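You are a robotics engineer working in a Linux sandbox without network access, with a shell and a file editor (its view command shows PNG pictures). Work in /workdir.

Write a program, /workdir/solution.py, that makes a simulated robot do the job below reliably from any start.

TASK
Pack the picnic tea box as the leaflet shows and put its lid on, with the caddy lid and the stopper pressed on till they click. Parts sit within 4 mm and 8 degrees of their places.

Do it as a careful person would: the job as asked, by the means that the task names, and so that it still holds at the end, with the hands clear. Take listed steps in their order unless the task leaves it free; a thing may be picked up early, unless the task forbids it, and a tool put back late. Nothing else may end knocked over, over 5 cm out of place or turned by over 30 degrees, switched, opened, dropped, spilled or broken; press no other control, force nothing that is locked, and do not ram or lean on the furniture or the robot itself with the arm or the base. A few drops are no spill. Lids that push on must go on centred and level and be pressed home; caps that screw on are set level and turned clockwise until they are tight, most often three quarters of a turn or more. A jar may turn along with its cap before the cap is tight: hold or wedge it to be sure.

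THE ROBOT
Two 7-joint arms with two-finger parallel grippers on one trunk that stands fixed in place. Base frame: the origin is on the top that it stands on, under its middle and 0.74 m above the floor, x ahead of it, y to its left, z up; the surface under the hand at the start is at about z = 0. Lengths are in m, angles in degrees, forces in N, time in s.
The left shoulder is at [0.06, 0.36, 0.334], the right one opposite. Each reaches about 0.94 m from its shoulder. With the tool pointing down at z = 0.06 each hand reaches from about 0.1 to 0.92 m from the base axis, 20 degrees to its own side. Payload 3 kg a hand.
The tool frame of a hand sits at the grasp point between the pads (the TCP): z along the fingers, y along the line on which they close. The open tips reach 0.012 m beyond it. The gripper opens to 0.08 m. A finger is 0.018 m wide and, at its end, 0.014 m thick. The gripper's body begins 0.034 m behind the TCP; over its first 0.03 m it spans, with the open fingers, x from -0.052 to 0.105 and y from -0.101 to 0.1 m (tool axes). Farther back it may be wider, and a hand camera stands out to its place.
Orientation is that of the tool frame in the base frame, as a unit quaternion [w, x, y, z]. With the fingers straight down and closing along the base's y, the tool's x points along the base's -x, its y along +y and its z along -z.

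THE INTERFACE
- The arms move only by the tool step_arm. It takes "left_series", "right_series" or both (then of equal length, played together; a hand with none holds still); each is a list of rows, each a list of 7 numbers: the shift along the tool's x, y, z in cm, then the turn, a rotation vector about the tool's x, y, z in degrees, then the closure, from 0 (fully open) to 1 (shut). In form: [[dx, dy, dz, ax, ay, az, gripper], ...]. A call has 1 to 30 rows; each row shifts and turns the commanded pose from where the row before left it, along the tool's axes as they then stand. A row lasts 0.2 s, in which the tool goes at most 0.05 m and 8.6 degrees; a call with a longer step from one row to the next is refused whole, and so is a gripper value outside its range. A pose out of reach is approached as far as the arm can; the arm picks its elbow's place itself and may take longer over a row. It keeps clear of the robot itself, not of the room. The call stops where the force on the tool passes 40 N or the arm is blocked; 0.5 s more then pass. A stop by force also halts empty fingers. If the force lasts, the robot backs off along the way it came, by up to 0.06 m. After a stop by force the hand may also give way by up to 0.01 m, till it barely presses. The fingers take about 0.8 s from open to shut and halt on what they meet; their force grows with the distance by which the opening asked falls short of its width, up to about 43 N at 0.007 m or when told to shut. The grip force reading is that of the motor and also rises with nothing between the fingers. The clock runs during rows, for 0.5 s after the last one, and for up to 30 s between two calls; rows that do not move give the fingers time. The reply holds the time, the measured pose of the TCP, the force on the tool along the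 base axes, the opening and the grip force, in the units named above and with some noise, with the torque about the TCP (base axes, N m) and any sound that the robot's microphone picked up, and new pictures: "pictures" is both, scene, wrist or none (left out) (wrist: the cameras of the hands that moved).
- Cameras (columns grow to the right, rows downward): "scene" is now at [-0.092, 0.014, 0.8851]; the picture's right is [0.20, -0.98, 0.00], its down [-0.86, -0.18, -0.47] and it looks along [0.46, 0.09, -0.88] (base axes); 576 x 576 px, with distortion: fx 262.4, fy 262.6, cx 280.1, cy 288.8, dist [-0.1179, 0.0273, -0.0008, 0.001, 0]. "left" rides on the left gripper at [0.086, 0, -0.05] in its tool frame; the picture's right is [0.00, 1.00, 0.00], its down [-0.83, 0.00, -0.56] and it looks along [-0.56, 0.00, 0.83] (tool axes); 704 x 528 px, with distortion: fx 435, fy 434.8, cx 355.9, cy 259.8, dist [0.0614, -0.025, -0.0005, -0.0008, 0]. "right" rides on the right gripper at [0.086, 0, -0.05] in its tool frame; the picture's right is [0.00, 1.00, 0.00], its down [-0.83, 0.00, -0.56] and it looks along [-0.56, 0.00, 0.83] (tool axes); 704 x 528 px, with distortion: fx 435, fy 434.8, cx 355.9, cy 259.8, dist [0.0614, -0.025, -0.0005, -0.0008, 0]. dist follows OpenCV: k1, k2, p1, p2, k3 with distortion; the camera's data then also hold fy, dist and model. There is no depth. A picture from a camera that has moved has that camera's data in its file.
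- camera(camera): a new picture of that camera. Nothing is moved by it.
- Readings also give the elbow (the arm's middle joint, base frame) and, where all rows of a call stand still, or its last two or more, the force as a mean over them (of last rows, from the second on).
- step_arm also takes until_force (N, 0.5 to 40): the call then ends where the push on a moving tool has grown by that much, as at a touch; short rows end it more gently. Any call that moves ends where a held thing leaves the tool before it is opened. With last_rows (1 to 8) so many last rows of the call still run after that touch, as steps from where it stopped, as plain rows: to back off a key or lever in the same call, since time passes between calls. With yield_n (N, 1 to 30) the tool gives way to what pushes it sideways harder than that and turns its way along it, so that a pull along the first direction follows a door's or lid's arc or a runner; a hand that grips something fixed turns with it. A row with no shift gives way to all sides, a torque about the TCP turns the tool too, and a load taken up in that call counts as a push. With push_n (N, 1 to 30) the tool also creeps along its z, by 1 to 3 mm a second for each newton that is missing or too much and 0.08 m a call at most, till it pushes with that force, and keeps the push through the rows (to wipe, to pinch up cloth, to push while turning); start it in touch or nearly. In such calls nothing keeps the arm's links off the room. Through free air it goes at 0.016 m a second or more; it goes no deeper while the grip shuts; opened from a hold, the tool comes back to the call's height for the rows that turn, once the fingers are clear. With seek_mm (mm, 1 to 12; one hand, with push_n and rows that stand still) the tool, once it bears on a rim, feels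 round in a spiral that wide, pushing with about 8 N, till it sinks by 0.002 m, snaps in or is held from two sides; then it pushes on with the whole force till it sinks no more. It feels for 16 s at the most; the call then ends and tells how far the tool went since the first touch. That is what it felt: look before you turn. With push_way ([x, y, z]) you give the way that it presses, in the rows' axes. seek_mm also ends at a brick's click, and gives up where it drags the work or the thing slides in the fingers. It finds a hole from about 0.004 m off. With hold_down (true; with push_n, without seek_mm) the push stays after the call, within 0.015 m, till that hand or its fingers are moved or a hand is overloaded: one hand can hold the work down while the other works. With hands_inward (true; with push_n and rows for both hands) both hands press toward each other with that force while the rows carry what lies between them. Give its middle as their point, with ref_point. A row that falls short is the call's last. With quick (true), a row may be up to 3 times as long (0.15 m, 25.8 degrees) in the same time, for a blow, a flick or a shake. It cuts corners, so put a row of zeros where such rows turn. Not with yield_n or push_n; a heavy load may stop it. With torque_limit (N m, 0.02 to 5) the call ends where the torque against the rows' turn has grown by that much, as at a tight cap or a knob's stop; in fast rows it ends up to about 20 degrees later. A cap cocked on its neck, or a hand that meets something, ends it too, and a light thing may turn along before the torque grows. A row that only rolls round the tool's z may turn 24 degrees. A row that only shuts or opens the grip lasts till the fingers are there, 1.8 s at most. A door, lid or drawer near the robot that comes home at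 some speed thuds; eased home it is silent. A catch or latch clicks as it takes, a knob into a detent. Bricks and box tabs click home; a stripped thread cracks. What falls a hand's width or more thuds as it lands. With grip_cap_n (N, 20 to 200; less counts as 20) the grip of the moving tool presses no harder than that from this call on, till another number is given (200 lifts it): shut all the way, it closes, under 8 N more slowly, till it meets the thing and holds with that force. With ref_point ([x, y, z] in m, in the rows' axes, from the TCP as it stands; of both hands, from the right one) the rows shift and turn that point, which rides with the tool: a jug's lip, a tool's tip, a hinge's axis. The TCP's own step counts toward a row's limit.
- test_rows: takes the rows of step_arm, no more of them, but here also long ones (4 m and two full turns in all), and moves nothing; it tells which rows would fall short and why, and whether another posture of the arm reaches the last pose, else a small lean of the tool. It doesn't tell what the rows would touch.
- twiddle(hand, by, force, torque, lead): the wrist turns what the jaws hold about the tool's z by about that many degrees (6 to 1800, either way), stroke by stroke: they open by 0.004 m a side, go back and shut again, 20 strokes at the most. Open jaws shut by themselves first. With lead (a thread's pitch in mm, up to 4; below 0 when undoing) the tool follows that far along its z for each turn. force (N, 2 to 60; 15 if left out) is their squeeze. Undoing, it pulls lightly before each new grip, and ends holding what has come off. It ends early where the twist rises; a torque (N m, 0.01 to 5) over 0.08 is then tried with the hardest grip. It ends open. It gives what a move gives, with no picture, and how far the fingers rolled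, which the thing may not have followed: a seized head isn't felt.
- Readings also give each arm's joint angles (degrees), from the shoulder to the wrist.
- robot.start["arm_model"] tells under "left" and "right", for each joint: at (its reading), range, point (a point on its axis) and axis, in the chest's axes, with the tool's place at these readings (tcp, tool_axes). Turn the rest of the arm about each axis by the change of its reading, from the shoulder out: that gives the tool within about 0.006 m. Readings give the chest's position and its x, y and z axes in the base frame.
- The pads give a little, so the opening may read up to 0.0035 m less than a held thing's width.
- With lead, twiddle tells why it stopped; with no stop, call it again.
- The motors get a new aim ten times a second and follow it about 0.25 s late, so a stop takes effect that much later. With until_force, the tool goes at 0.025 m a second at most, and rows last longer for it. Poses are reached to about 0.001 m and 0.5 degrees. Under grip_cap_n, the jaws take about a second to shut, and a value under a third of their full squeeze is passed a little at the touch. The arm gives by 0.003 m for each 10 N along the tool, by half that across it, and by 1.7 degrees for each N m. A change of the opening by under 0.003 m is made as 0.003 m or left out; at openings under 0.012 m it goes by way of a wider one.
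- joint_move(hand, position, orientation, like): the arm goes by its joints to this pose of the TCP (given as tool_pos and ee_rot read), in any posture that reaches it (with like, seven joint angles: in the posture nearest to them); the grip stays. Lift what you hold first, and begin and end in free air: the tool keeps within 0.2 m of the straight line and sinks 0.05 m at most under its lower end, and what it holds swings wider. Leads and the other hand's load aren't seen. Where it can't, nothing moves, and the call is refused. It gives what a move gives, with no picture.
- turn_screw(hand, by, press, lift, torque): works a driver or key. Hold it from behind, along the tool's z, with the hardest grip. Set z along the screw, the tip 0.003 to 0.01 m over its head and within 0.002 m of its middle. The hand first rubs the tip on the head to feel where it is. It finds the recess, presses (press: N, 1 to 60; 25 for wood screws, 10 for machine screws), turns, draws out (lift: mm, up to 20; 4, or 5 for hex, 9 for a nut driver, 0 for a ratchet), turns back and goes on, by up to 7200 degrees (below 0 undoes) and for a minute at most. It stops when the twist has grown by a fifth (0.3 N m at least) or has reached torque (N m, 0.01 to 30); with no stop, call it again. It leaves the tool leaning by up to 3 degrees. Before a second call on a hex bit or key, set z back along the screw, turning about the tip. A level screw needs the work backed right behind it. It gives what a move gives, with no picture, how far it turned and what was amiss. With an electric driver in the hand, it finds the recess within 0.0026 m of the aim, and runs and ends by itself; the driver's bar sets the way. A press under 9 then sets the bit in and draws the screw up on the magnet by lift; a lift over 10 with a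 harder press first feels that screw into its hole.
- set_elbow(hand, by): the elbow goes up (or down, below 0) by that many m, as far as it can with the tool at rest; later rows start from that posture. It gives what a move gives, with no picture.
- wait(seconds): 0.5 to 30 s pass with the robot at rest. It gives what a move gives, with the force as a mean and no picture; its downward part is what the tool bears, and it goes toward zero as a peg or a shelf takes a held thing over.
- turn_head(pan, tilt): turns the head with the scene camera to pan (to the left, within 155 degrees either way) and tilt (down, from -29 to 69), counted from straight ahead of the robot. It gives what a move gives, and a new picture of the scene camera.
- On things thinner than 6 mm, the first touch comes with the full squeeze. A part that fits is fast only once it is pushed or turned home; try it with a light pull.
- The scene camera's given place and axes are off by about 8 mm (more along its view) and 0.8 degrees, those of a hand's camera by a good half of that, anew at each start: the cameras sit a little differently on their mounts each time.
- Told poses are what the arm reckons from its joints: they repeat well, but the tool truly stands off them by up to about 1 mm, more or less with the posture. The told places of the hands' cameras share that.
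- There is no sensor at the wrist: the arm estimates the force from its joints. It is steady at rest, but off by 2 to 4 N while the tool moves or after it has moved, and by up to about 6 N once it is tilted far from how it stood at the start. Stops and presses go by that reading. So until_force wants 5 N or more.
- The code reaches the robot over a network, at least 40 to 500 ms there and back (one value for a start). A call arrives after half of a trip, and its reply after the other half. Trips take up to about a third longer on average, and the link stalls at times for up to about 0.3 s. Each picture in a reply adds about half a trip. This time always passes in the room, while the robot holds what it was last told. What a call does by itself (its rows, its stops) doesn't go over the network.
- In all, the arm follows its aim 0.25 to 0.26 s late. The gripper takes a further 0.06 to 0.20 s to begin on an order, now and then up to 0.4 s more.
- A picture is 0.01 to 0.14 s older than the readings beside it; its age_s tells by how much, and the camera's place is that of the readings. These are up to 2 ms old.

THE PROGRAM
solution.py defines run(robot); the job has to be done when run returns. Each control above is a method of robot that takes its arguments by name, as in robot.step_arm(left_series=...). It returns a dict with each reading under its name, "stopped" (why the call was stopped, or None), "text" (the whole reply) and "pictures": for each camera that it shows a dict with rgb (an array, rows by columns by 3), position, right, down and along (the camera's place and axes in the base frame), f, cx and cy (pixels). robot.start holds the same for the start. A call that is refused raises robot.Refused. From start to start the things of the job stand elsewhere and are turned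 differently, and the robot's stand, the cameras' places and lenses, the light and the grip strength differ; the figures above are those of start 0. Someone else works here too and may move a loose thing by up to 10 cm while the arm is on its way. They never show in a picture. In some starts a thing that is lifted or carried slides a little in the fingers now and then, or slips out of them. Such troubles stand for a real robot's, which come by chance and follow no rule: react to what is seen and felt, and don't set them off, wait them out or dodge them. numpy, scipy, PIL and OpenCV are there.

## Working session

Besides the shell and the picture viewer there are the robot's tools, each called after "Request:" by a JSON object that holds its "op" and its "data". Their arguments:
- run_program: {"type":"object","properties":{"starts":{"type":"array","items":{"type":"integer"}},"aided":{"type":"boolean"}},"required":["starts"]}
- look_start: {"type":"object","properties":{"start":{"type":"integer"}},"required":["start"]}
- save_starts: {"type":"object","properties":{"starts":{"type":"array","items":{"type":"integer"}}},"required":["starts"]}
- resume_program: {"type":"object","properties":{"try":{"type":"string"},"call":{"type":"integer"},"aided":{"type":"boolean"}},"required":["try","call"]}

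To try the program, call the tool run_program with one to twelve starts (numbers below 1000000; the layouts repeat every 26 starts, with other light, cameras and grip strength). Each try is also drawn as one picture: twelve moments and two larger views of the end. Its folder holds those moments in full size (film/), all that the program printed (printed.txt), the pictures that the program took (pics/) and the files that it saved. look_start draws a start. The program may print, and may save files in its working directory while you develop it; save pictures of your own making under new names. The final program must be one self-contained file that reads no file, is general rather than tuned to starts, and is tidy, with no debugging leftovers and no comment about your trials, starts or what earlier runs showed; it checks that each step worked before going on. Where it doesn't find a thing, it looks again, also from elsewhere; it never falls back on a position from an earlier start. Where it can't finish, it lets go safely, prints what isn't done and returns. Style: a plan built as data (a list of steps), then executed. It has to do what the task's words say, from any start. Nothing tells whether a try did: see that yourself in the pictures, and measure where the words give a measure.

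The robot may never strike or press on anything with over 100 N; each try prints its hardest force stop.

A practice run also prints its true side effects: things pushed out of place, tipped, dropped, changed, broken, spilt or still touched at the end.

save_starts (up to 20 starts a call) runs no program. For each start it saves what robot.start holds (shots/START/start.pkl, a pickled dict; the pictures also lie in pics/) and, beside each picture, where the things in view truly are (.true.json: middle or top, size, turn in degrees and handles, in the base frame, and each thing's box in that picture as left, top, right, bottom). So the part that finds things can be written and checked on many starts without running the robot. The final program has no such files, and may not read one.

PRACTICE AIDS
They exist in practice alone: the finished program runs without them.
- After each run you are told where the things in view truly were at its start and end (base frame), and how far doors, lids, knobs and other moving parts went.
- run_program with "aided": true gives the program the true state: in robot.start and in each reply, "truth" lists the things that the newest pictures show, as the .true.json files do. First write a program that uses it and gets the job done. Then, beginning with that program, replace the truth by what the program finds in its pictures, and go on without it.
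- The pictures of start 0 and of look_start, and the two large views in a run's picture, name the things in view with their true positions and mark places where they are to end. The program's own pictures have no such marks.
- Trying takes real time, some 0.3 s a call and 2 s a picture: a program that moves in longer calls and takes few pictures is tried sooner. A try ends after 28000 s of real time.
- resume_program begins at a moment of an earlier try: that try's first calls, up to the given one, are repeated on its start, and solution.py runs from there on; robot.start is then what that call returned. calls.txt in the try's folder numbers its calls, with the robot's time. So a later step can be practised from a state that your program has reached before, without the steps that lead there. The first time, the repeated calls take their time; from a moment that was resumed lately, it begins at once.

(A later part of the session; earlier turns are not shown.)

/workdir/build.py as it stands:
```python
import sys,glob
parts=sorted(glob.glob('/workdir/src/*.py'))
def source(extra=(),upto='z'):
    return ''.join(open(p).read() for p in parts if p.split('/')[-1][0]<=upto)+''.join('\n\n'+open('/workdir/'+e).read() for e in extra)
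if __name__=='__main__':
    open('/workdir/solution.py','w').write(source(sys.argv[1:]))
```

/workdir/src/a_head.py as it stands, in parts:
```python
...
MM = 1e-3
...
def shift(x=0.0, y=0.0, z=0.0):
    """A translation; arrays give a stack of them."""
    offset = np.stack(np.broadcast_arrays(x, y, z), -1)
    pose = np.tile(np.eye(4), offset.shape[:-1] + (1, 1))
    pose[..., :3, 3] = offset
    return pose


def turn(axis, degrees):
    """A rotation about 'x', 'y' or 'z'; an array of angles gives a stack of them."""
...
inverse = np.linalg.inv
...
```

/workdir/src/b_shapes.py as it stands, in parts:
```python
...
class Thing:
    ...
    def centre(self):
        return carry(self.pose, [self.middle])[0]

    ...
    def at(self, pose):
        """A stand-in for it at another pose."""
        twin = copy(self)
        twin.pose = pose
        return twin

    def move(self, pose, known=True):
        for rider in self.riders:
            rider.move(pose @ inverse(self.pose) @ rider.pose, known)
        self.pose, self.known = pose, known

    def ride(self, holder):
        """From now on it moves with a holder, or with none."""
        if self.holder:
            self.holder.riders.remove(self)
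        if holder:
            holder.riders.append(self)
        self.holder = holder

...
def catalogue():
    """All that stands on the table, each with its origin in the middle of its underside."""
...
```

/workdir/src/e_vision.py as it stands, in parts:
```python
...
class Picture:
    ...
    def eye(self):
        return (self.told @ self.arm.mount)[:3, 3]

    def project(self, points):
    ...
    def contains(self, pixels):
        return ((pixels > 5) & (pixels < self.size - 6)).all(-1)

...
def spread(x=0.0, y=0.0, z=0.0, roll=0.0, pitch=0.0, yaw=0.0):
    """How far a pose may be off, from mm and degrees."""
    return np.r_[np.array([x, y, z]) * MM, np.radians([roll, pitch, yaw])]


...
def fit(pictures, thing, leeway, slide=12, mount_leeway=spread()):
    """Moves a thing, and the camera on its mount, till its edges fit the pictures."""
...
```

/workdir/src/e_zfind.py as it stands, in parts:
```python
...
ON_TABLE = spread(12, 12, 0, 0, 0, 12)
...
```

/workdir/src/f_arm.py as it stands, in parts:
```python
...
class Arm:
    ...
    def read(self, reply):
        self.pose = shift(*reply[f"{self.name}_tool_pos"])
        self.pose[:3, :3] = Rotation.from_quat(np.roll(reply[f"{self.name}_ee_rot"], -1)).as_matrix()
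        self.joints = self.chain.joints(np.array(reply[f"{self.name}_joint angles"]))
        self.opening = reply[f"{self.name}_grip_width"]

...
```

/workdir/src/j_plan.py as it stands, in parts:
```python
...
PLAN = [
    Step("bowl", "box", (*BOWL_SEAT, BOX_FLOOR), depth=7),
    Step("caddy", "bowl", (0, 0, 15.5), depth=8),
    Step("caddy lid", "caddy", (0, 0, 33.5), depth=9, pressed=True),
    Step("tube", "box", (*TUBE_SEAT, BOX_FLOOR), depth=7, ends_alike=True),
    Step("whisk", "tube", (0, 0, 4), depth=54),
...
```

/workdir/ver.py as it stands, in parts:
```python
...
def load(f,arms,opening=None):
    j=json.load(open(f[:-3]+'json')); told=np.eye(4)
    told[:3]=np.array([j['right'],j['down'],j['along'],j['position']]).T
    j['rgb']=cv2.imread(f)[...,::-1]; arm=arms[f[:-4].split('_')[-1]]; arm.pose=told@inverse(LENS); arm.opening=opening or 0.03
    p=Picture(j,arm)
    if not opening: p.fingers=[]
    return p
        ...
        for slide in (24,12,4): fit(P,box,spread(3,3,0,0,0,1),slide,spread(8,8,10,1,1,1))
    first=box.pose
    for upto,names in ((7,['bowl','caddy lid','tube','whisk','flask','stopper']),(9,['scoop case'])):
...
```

View /workdir/tmp/v_116.png

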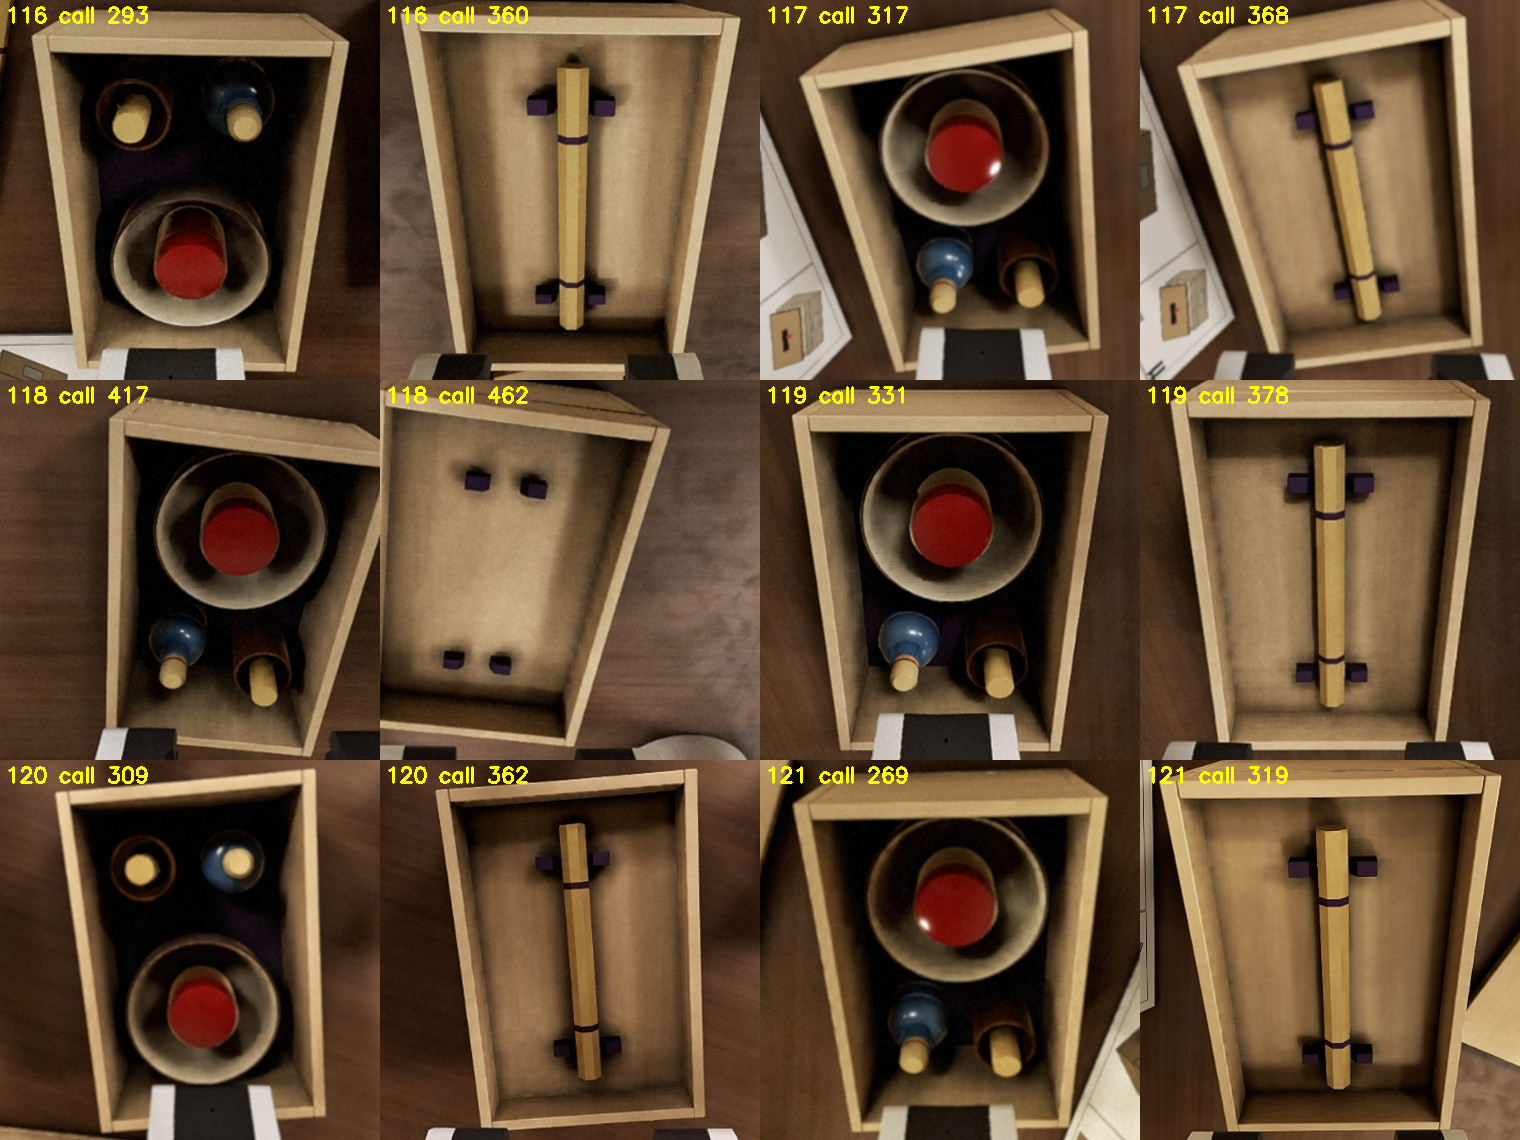

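View /workdir/tmp/v_122.png

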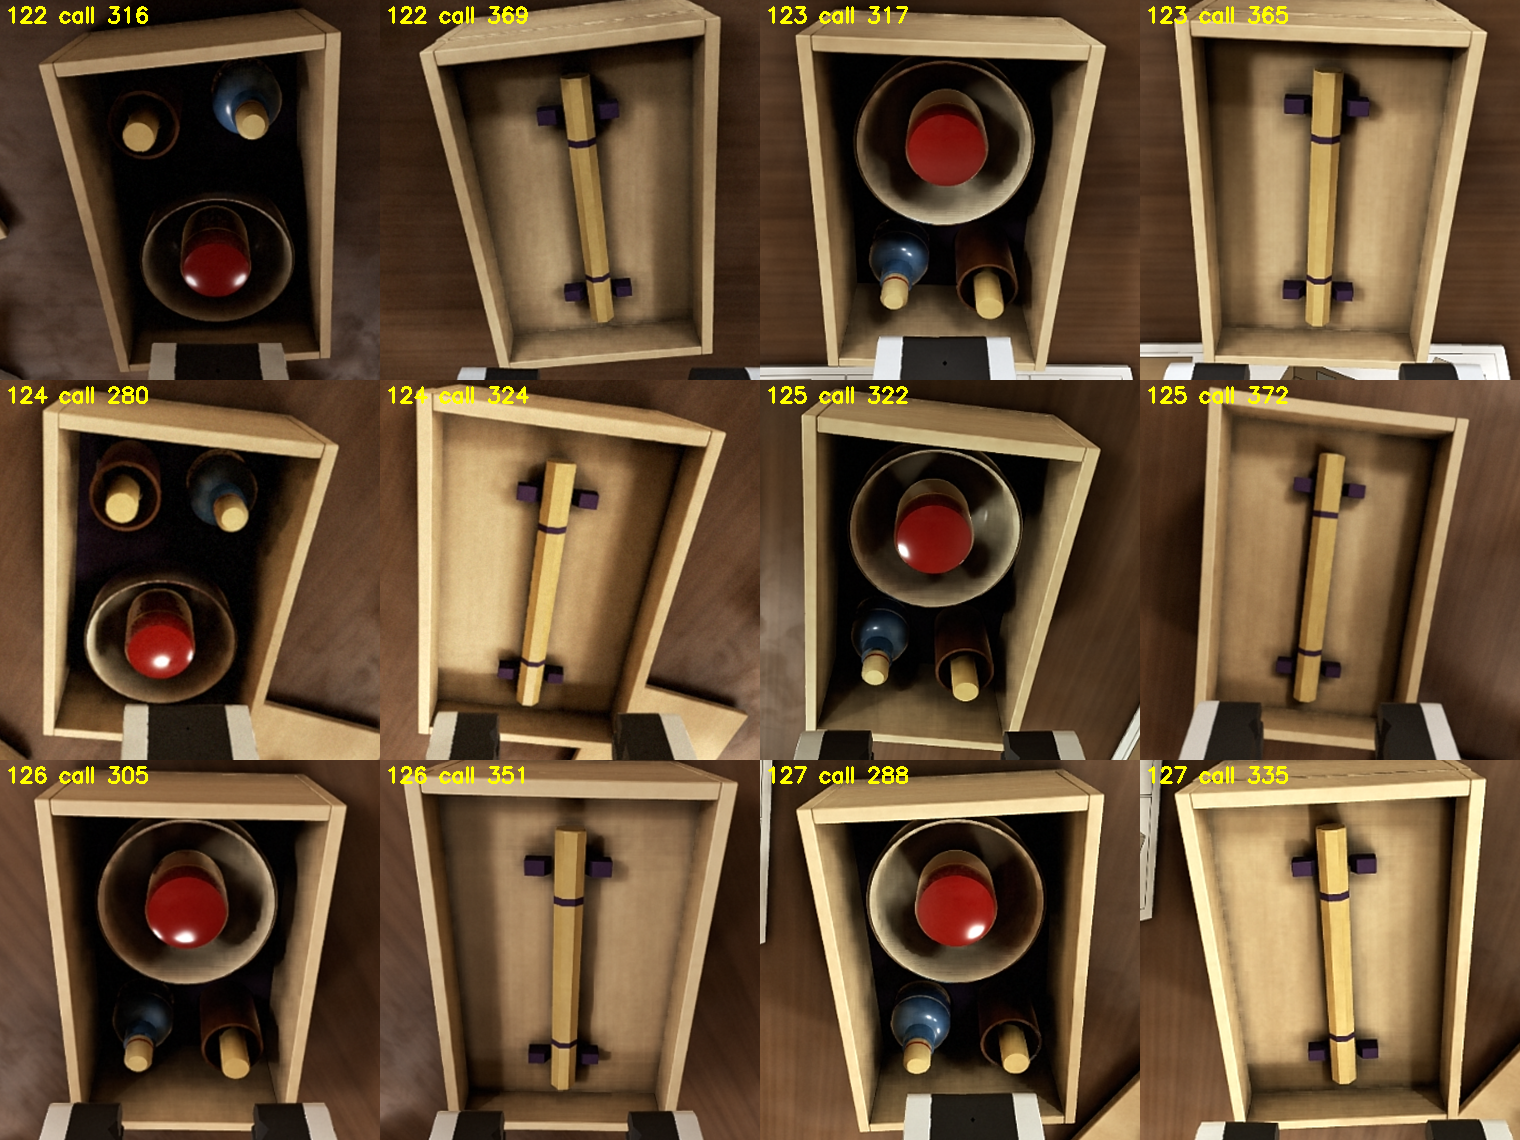

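```bash
cd /workdir; cat dev_probe.py; grep -n -i -E "camera" runs/033_start118/calls.txt | tail -30; ls runs/033_start118/pics | tail -40; grep -i -E "thud|heard" -r runs/033_start1*/calls.txt | head
```

```text
def run(robot):
    p=Packer(robot,PLAN); out=[]; Thing.FAR=0.2
    take_truth(p.things,robot.start['truth'])
    rng=np.random.default_rng(int(abs(p.box.pose[0,3]*1e5)))
    for a in p.arms: a.rise(0.42)
    fix=[t for t in p.arms[0].scene if t.name in('mast','pole','foot')]
    def jm(arm,q):
        pose=arm.chain.tool(q)
        try:
            r=arm.call(robot.joint_move,hand=arm.name,position=pose[:3,3].tolist(),orientation=np.roll(Rotation.from_matrix(pose[:3,:3]).as_quat(),1).tolist(),like=arm.chain.readings(q).tolist())
            return r['stopped'] or ''
        except Setback as e: return str(e)
    def tr(arm,poses):
        ways=inverse(np.array([arm.pose,*poses[:-1]]))@poses
        rows=np.column_stack([100*ways[:,:3,3],np.degrees(rotation_vector(ways)),np.zeros(len(poses))])
        try: return robot.test_rows(**{arm.name+'_series':rows.tolist()})['text']
        except robot.Refused as e: return 'REFUSED '+str(e)
    def near(arm,q):
        b=arm.body_balls(q); hand=b[27:]; far=b[23:]
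        return min(gap_between(b,arm.other.body_balls(arm.other.joints)),gap_to(fix,b[13:]),gap_between(far,b[:9])+0.03)
    t0=time.time()
    for arm in p.arms:
        arm.other.park(int(rng.integers(2))); n=0
        for _ in range(600):
            if n>=22 or time.time()-t0>900: break
            kind=rng.choice(['other','other','pole','own','own'])
            c={'other':arm.other.chain.shoulder[:2],'pole':np.array([-0.09,0]),'own':arm.chain.shoulder[:2]}[kind]
            ang=rng.uniform(-70,70) if kind!='other' else arm.chain.side*rng.uniform(-10,90)
            d=np.array([np.cos(np.radians(ang)),np.sin(np.radians(ang)),0]); z=rng.uniform(0.2,0.33)
            lean=rng.choice([0,0,20,-20,45,-45]) if kind!='own' else rng.choice([30,45,60]); yaw=rng.uniform(0,360) if kind!='own' else ang+rng.uniform(-30,30)
            R=turn('z',yaw)@leaning(lean)
            line=np.array([shift(*(np.r_[c,z]+d*r))@R for r in np.arange(0.38,0.0,-0.01)])
            q,f=arm.chain.reach(line[:1],np.radians([rng.choice([0,0,35,-35])]))
            if not f[0] or arm.chain.slack(q[0])<5: continue
            Q=[]
            for pose in line:
                q,f=arm.chain.follow(pose[None],q)
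                if not f[0] or arm.chain.slack(q[0])<2 or q[0,3]>-0.6: break
                Q.append(q[0])
            G=np.array([near(arm,q) for q in Q])
            if len(Q)<5 or G[0]<0.11 or (kind!='own' and G.min()>0.02): continue
            if min(gap_to([t for t in arm.obstacles() if t not in fix],arm.body_balls(q)[9:]) for q in Q)<0.03: continue
            k0=max(np.argmax(G<0.11)-1,0) if G.min()<0.11 else len(Q)-1
            try:
                if not arm.travel(Q[0]): continue
            except Setback as e:
                out.append(dict(kind='travel',text=str(e))); continue
            n+=1
            if kind=='own':
                low=np.array([shift(*(np.r_[c,rng.choice([0.003,0.04])]+d*r))@R for r in np.linspace(0.28,0.08,29)]); low[:,2,3]=low[0,2,3]
                out.append(dict(kind='low',hand=arm.name,q=arm.joints,other=arm.other.joints,start=arm.pose,poses=low,text=tr(arm,low)))
            last=None
            for k in range(k0,len(Q)):
                if G[k]<0.0: text='ran out'; break
                text=jm(arm,Q[k])
                if text: break
                last=arm.joints
            rest=np.array([shift(*-d*0.005*(j+1))@arm.pose for j in range(25)])
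            e=dict(kind=kind,hand=arm.name,q=last,refused=Q[k],other=arm.other.joints,text=text,start=arm.pose,poses=rest,rows=tr(arm,rest))
            e['back']=jm(arm,Q[0]); out.append(e)
        arm.park()
    pickle.dump(out,open('probe.pkl','wb')); print(len(out))
368:368 828.0 s camera
386:386 867.6 s camera
389:389 871.3 s camera
396:396 882.9 s camera
417:417 934.8 s camera
421:421 941.7 s camera
424:424 945.5 s camera
434:434 960.3 s camera
438:438 971.5 s camera
441:441 979.2 s camera
445:445 985.9 s camera
448:448 989.8 s camera
462:462 1016.3 s camera
472:472 1041.0 s camera
475:475 1045.0 s camera
483:483 1059.1 s camera
487:487 1069.7 s camera
491:491 1076.9 s camera
494:494 1081.1 s camera
501:501 1092.7 s camera
510:510 1110.0 s camera
513:513 1115.2 s camera
517:517 1120.8 s camera
520:520 1124.5 s camera
535:535 1155.3 s camera
538:538 1163.1 s camera
541:541 1169.5 s camera
545:545 1176.9 s camera
548:548 1180.7 s camera
566:566 1220.5 s camera
493_left.json
493_left.png
496_left.json
496_left.png
511_left.json
511_left.png
521_right.json
521_right.png
525_right.json
525_right.png
533_right.json
533_right.png
537_right.json
537_right.png
541_right.json
541_right.png
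544_right.json
544_right.png
551_right.json
551_right.png
561_right.json
561_right.png
564_right.json
564_right.png
568_right.json
568_right.png
571_right.json
571_right.png
586_left.json
586_left.png
590_left.json
590_left.png
593_left.json
593_left.png
597_left.json
597_left.png
600_left.json
600_left.png
618_left.json
618_left.png
```

View /workdir/runs/033_start118/film.png

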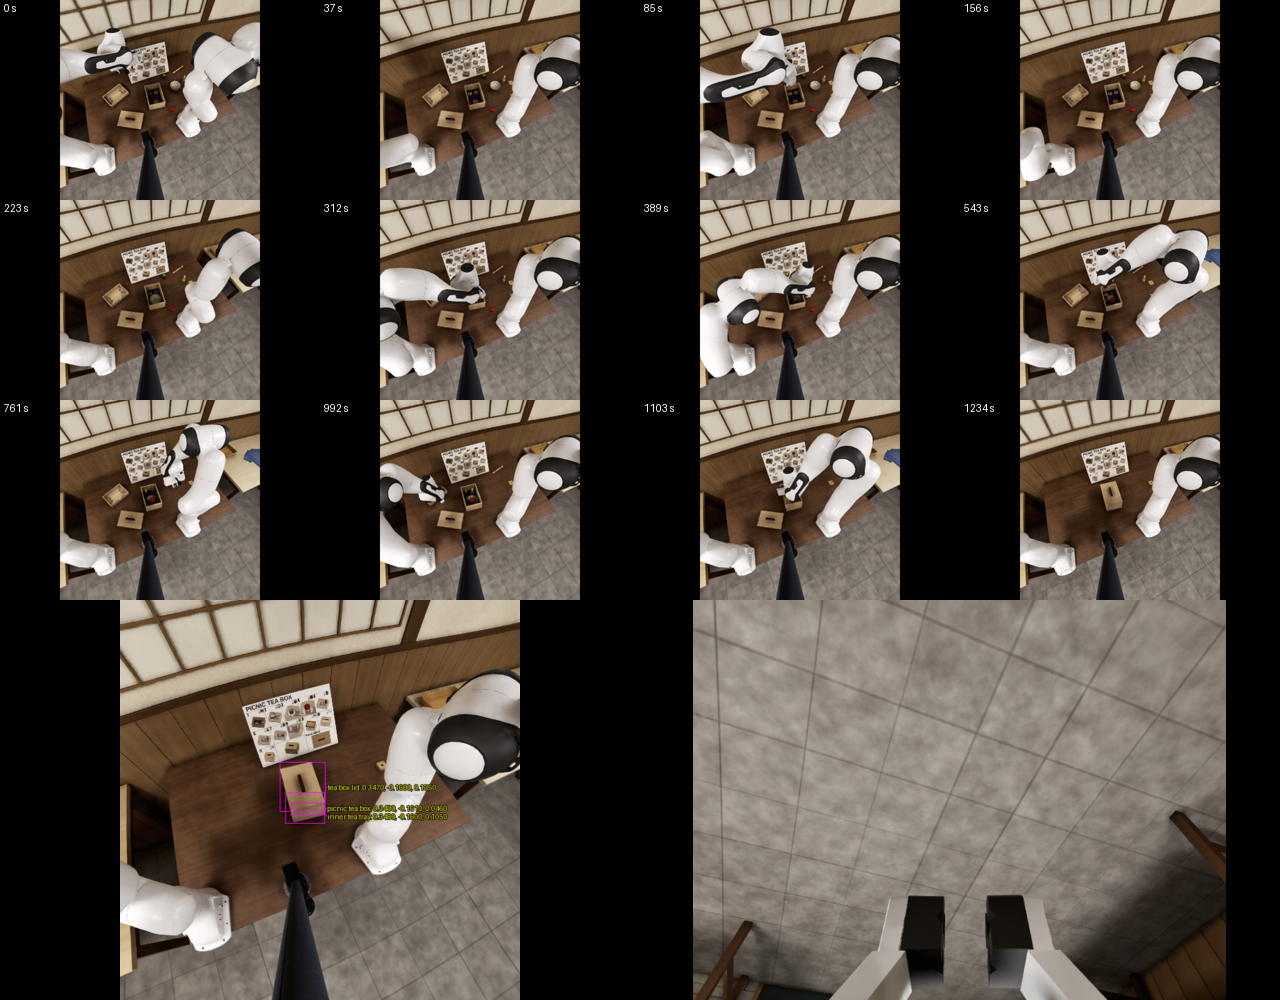

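```bash
cd /workdir; printf 'def run(robot):\n    pass\n' > solution.py; sed -n '260,270p' runs/033_start121/calls.txt; sed -n '310,318p' runs/033_start122/calls.txt
```

```text
260 577.1 s step_arm
261 579.0 s step_arm
262 580.3 s step_arm
263 583.1 s step_arm
264 585.8 s step_arm
265 588.4 s step_arm
266 590.3 s step_arm
267 593.7 s joint_move
268 594.9 s wait
269 595.1 s camera
270 598.0 s joint_move
310 681.8 s step_arm
311 684.2 s step_arm
312 687.3 s step_arm
313 689.1 s step_arm
314 692.8 s joint_move
315 694.0 s wait
316 694.2 s camera
317 698.9 s joint_move
318 700.2 s step_arm
```

Request:
{"op": "resume_program", "data": {"try": "033_start121", "call": 269}}

```text
start 121: the program ran to its end; ended at 595 s after 0 calls; force stops 0; side effects: none; picture: runs/034_start121/film.png
truly, at the start (base frame, m): picnic tea box middle [0.421, 0.184, 0.046], turned -78.0 degrees; picnic tea bowl middle [0.322, -0.096, 0.029], turned -97.0 degrees; red tea caddy middle [0.097, -0.197, 0.022], turned 40.0 degrees; brown whisk tube middle [0.424, -0.091, 0.029], turned 95.0 degrees; picnic whisk middle [0.33, -0.372, 0.037], turned 30.0 degrees; blue sweet flask middle [0.209, 0.015, 0.028], turned -124.0 degrees; inner tea tray middle [0.297, 0.447, 0.019], turned 151.0 degrees; tea scoop case middle [0.561, -0.278, 0.008], turned -134.0 degrees; tea box lid middle [0.213, 0.199, 0.017], turned 74.0 degrees; red caddy lid middle [0.209, -0.111, 0.009], turned 73.0 degrees; straw stopper middle [0.351, 0.018, 0.009], turned -47.0 degrees; tea box leaflet middle [0.649, 0.082, 0.133], turned -91.0 degrees
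truly, at the end (base frame, m): picnic tea box middle [0.42, 0.183, 0.046], turned -79.0 degrees; picnic tea bowl middle [0.413, 0.224, 0.036], turned 154.0 degrees; red tea caddy middle [0.412, 0.224, 0.044], turned -25.0 degrees; brown whisk tube middle [0.46, 0.132, 0.036], turned 90.0 degrees; picnic whisk middle [0.46, 0.132, 0.048], turned 11.0 degrees; blue sweet flask middle [0.403, 0.121, 0.035], turned -173.0 degrees; inner tea tray middle [0.297, 0.447, 0.019], turned 151.0 degrees; tea scoop case middle [0.561, -0.278, 0.008], turned -134.0 degrees; tea box lid middle [0.213, 0.199, 0.017], turned 74.0 degrees; red caddy lid middle [0.412, 0.224, 0.066], turned 159.0 degrees; straw stopper middle [0.403, 0.121, 0.067], turned 57.0 degrees; tea box leaflet middle [0.649, 0.082, 0.133], turned -91.0 degrees
```

Request:
{"op": "resume_program", "data": {"try": "033_start122", "call": 316}}

```text
start 122: the program ran to its end; ended at 691 s after 0 calls; force stops 0; side effects: none; picture: runs/035_start122/film.png
truly, at the start (base frame, m): picnic tea box middle [0.288, 0.093, 0.046], turned 7.0 degrees; picnic tea bowl middle [0.282, -0.063, 0.029], turned -83.0 degrees; red tea caddy middle [0.391, -0.223, 0.022], turned -168.0 degrees; brown whisk tube middle [0.082, -0.141, 0.029], turned -147.0 degrees; picnic whisk middle [0.234, -0.346, 0.037], turned 34.0 degrees; blue sweet flask middle [0.489, -0.26, 0.028], turned 170.0 degrees; inner tea tray middle [0.581, 0.332, 0.019], turned -2.0 degrees; tea scoop case middle [0.452, -0.109, 0.008], turned -145.0 degrees; tea box lid middle [0.302, 0.348, 0.017], turned 23.0 degrees; red caddy lid middle [0.098, 0.068, 0.009], turned 1.0 degrees; straw stopper middle [0.385,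 -0.361, 0.009], turned 1.0 degrees; tea box leaflet middle [0.663, 0.024, 0.133], turned -95.0 degrees
truly, at the end (base frame, m): picnic tea box middle [0.287, 0.091, 0.046], turned 6.0 degrees; picnic tea bowl middle [0.248, 0.085, 0.036], turned -74.0 degrees; red tea caddy middle [0.248, 0.086, 0.044], turned -131.0 degrees; brown whisk tube middle [0.343, 0.128, 0.036], turned 43.0 degrees; picnic whisk middle [0.343, 0.127, 0.048], turned -34.0 degrees; blue sweet flask middle [0.349, 0.069, 0.035], turned -169.0 degrees; tea scoop case middle [0.452, -0.109, 0.008], turned -145.0 degrees; tea box lid middle [0.302, 0.348, 0.017], turned 23.0 degrees; red caddy lid middle [0.248, 0.086, 0.066], turned 22.0 degrees; straw stopper middle [0.349, 0.069, 0.067], turned 62.0 degrees; tea box leaflet middle [0.663, 0.024, 0.133], turned -95.0 degrees
```

Request:
{"op": "resume_program", "data": {"try": "033_start118", "call": 417}}

```text
start 118: the program ran to its end; ended at 935 s after 0 calls; force stops 0; side effects: none; picture: runs/036_start118/film.png
truly, at the start (base frame, m): picnic tea box middle [0.347, -0.191, 0.046], turned -9.0 degrees; picnic tea bowl middle [0.373, -0.413, 0.029], turned -176.0 degrees; red tea caddy middle [0.538, -0.374, 0.022], turned -101.0 degrees; brown whisk tube middle [0.189, -0.65, 0.029], turned 130.0 degrees; picnic whisk middle [0.424, -0.541, 0.037], turned -159.0 degrees; blue sweet flask middle [0.101, -0.504, 0.028], turned -131.0 degrees; inner tea tray middle [0.514, 0.137, 0.019], turned -66.0 degrees; tea scoop case middle [0.579, -0.563, 0.008], turned 108.0 degrees; tea box lid middle [0.236, 0.074, 0.017], turned -120.0 degrees; red caddy lid middle [0.187, -0.289, 0.009], turned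 -19.0 degrees; straw stopper middle [0.242, -0.524, 0.009], turned 108.0 degrees; tea box leaflet middle [0.689, -0.25, 0.133], turned -90.0 degrees
truly, at the end (base frame, m): picnic tea box middle [0.349, -0.159, 0.046], turned -7.0 degrees; picnic tea bowl middle [0.308, -0.153, 0.036], turned 70.0 degrees; red tea caddy middle [0.309, -0.154, 0.044], turned -155.0 degrees; brown whisk tube middle [0.411, -0.134, 0.036], turned 108.0 degrees; picnic whisk middle [0.412, -0.135, 0.048], turned -105.0 degrees; blue sweet flask middle [0.403, -0.195, 0.035], turned -47.0 degrees; inner tea tray middle [0.514, 0.137, 0.019], turned -66.0 degrees; tea scoop case middle [0.579, -0.563, 0.008], turned 108.0 degrees; tea box lid middle [0.236, 0.074, 0.017], turned -120.0 degrees; red caddy lid middle [0.309, -0.154, 0.066], turned -55.0 degrees; straw stopper middle [0.403, -0.195, 0.067], turned 8.0 degrees; tea box leaflet middle [0.689, -0.25, 0.133], turned -90.0 degrees
```

Request:
{"op": "resume_program", "data": {"try": "033_start118", "call": 538}}

```text
start 118: the program ran to its end; ended at 1163 s after 0 calls; force stops 0; side effects: cb lid is still touched; picture: runs/037_start118/film.png
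truly, at the start (base frame, m): picnic tea box middle [0.347, -0.191, 0.046], turned -9.0 degrees; picnic tea bowl middle [0.373, -0.413, 0.029], turned -176.0 degrees; red tea caddy middle [0.538, -0.374, 0.022], turned -101.0 degrees; brown whisk tube middle [0.189, -0.65, 0.029], turned 130.0 degrees; picnic whisk middle [0.424, -0.541, 0.037], turned -159.0 degrees; blue sweet flask middle [0.101, -0.504, 0.028], turned -131.0 degrees; inner tea tray middle [0.514, 0.137, 0.019], turned -66.0 degrees; tea scoop case middle [0.579, -0.563, 0.008], turned 108.0 degrees; tea box lid middle [0.236, 0.074, 0.017], turned -120.0 degrees; red caddy lid middle [0.187, -0.289, 0.009], turned -19.0 degrees; straw stopper middle [0.242, -0.524, 0.009], turned 108.0 degrees; tea box leaflet middle [0.689, -0.25, 0.133], turned -90.0 degrees
truly, at the end (base frame, m): picnic tea box middle [0.349, -0.159, 0.046], turned -7.0 degrees; picnic tea bowl middle [0.308, -0.153, 0.036], turned 70.0 degrees; red tea caddy middle [0.309, -0.154, 0.044], turned -155.0 degrees; brown whisk tube middle [0.411, -0.134, 0.036], turned 108.0 degrees; picnic whisk middle [0.412, -0.135, 0.048], turned -105.0 degrees; blue sweet flask middle [0.403, -0.195, 0.035], turned -47.0 degrees; inner tea tray middle [0.521, 0.14, 0.019], turned -66.0 degrees; tea scoop case middle [0.579, -0.564, 0.008], turned 107.0 degrees; tea box lid middle [-0.386, -0.596, 0.388], turned 21.0 degrees; red caddy lid middle [0.309, -0.154, 0.066], turned -55.0 degrees; straw stopper middle [0.403, -0.195, 0.067], turned 8.0 degrees
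```

```bash
cd /workdir; cp bak/final_v24.py solution.py; md5sum solution.py
```

```text
0ebe05f18dced6bbc5f1978c99b95df3  solution.py
```

```bash
cd /workdir; python - <<'E'
import numpy as np
def R(a): a=np.radians(a); return np.array([[np.cos(a),-np.sin(a)],[np.sin(a),np.cos(a)]])
S={'bowl':(-40,0),'caddy':(-40,0),'tube':(58,31),'whisk':(58,31),'flask':(58,-29)}
D={121:((420,183,-79),dict(bowl=(413,224),caddy=(412,224),tube=(460,132),whisk=(460,132),flask=(403,121))),
122:((287,91,6),dict(bowl=(248,85),caddy=(248,86),tube=(343,128),whisk=(343,127),flask=(349,69))),
118:((349,-159,-7),dict(bowl=(308,-153),caddy=(309,-154),tube=(411,-134),whisk=(412,-135),flask=(403,-195))),
117:((428,-179,90),dict(bowl=(426,-219),caddy=(426,-218),tube=(398,-121),whisk=(399,-121))),
123:((400,-105,-2),dict(bowl=(361,-105),caddy=(359,-103),tube=(460,-76),whisk=(459,-76),flask=(457,-136))),
124:((374,12,-66),dict(bowl=(356,49),caddy=(357,50),tube=(425,-28),whisk=(426,-29),flask=(371,-52))),
127:((438,-174,102),dict(bowl=(446,-214),caddy=(447,-214),tube=(395,-125),whisk=(394,-126)))}
for s,(b,p) in D.items():
    print(s,{k:round(float(np.linalg.norm(np.array(v)-b[:2]-R(b[2])@S[k])),1) for k,v in p.items()})
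E
sed -i 's/x,y,yaw=map(float,b.split(.,.));/x,y,yaw,*later=map(float,b.split(","));/; s/    first=box.pose/    first=shift(*later[:2])@turn("z",later[2]) if later else box.pose/' ver.py
OMP_NUM_THREADS=1 python ver.py 33 118:0.347,-0.191,-9,0.348,-0.160,-7
python - <<'E'
import cv2,numpy as np
fs=['551_right','561_right','564_right','586_left','590_left','618_left']
im=[cv2.resize(cv2.imread('/workdir/runs/033_start118/pics/%s.png'%f),(528,396)) for f in fs]
for i,f in zip(im,fs): cv2.putText(i,f,(5,22),0,0.7,(0,255,255),2)
cv2.imwrite('/workdir/tmp/m118.png',np.vstack([np.hstack(im[:3]),np.hstack(im[3:])]))
E
```

```text
121 {'bowl': 1.8, 'caddy': 1.8, 'tube': 1.5, 'whisk': 1.5, 'flask': 0.6}
122 {'bowl': 2.0, 'caddy': 1.1, 'tube': 1.6, 'whisk': 1.8, 'flask': 1.5}
118 {'bowl': 1.7, 'caddy': 0.3, 'tube': 1.5, 'whisk': 1.7, 'flask': 0.2}
117 {'bowl': 2.0, 'caddy': 2.2, 'tube': 1.0, 'whisk': 2.0}
123 {'bowl': 1.7, 'caddy': 1.2, 'tube': 1.0, 'whisk': 0.1, 'flask': 0.0}
124 {'bowl': 1.8, 'caddy': 1.6, 'tube': 1.0, 'whisk': 0.6, 'flask': 0.8}
127 {'bowl': 0.9, 'caddy': 1.1, 'tube': 1.4, 'whisk': 2.8}
118 | call 441 bol 1.6(0.89) cad 0.8(0.78) tue 1.0(0.74) whk 1.7(0.62) flk 2.0(0.71) str 1.0(0.83) | call 535 sce 4.7(0.64)
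```

View /workdir/tmp/m118.png

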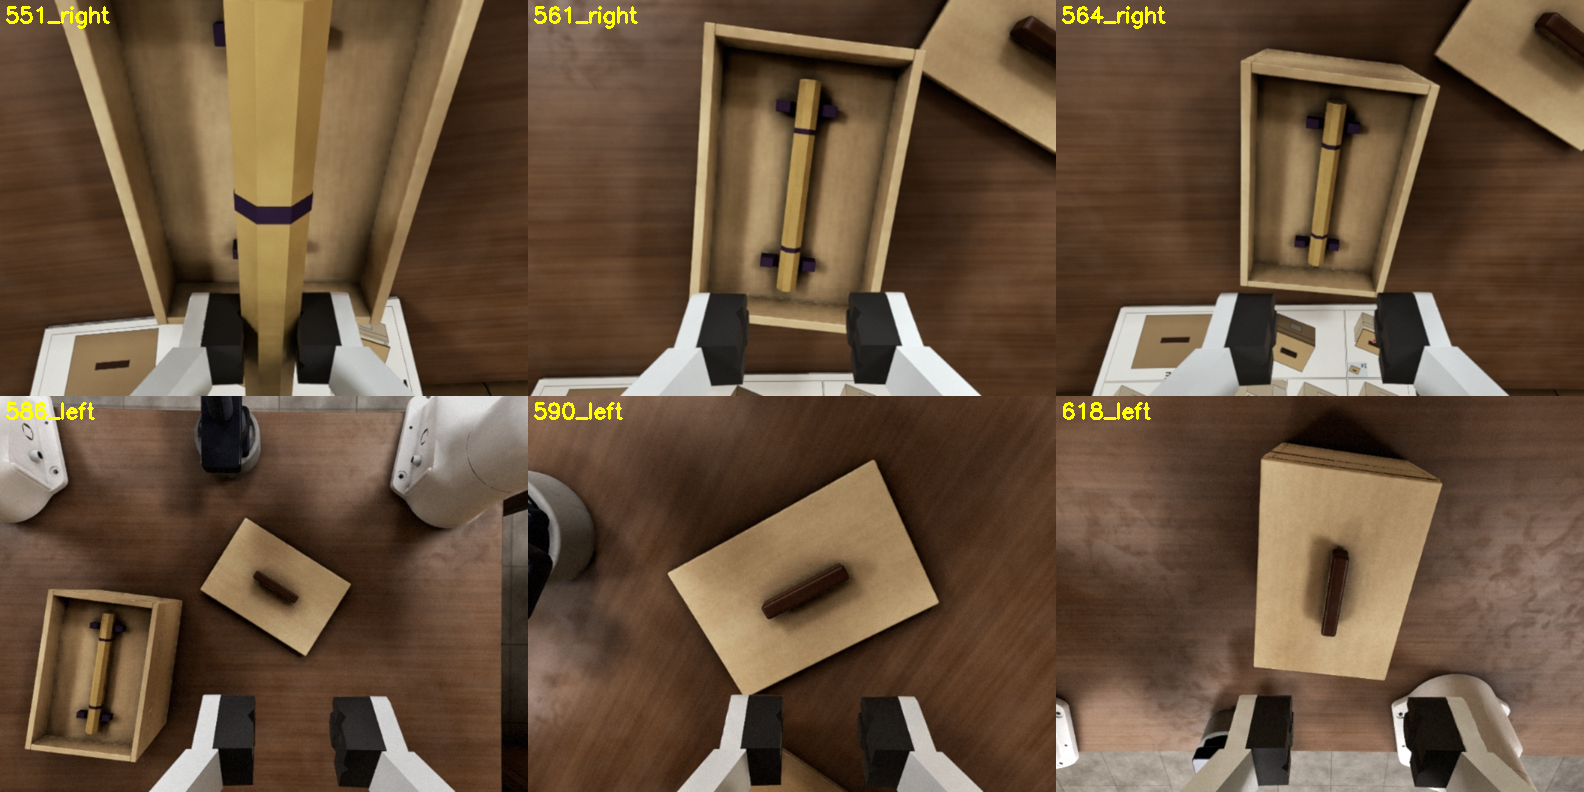

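```bash
cd /workdir; cat > ver2.py <<'E'
import sys
src=open('ver.py').read().split('rows=[]')[0]; exec(src)
d='runs/033_start118'; files=[f for f in sorted(glob.glob(d+'/pics/*.png')) if '/000_' not in f]
T=catalogue(); box=T['box']; box.move(shift(0.347,-0.191)@turn('z',-9))
arms={h:NS(mount=np.eye(4),scene=[box]) for h in('left','right')}
for h in arms:
    P=[p for p in (load(f,arms,0.08) for f in files[:10] if h in f) if p.contains(p.project(box.centre[None])).all()]
    for slide in (24,12,4): fit(P,box,spread(3,3,0,0,0,1),slide,spread(8,8,10,1,1,1))
for name in ('561_right','564_right','586_left'):
    T=catalogue(); box=T['box']; box.move(shift(0.348,-0.160)@turn('z',-7))
    for st in PLAN[:9]:
        T[st.part].move(T[st.holder].pose@shift(*np.array(st.seat)*MM)); T[st.part].ride(T[st.holder])
    for arm in arms.values(): arm.scene=list(T.values())
    p=load(d+'/pics/%s.png'%name,arms); tray=T['tray']; tw=tray.at(tray.pose); fit([p],tw,ON_TABLE,24); sh=fit([p],tw,ON_TABLE,4); tray.move(tw.pose)
    s=T['scoop case']
    for slide in (12,4,0):
        tw=s.at(s.pose); r=fit([p],tw,spread(4,4,0,0,0,4),slide)
        print(name,'tray',tray.pose[:2,3]*1000,'%.2f'%sh[0],'slide',slide,'scoop',(inverse(s.pose)@tw.pose)[:2,3]*1000,'%.2f'%r[0])
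E
OMP_NUM_THREADS=1 python ver2.py
```

```text
561_right tray [ 347.6 -158.9] 0.67 slide 12 scoop [1.  0.6] 0.57
561_right tray [ 347.6 -158.9] 0.67 slide 4 scoop [1.  0.6] 0.57
561_right tray [ 347.6 -158.9] 0.67 slide 0 scoop [1.  0.6] 0.57
564_right tray [ 346.8 -158.6] 0.80 slide 12 scoop [1.  0.8] 0.60
564_right tray [ 346.8 -158.6] 0.80 slide 4 scoop [1.  0.7] 0.59
564_right tray [ 346.8 -158.6] 0.80 slide 0 scoop [1.  0.7] 0.59
586_left tray [ 348.6 -157.4] 0.79 slide 12 scoop [0.6 4.6] 0.64
586_left tray [ 348.6 -157.4] 0.79 slide 4 scoop [0.6 4.6] 0.64
586_left tray [ 348.6 -157.4] 0.79 slide 0 scoop [0.9 3. ] 0.66
```

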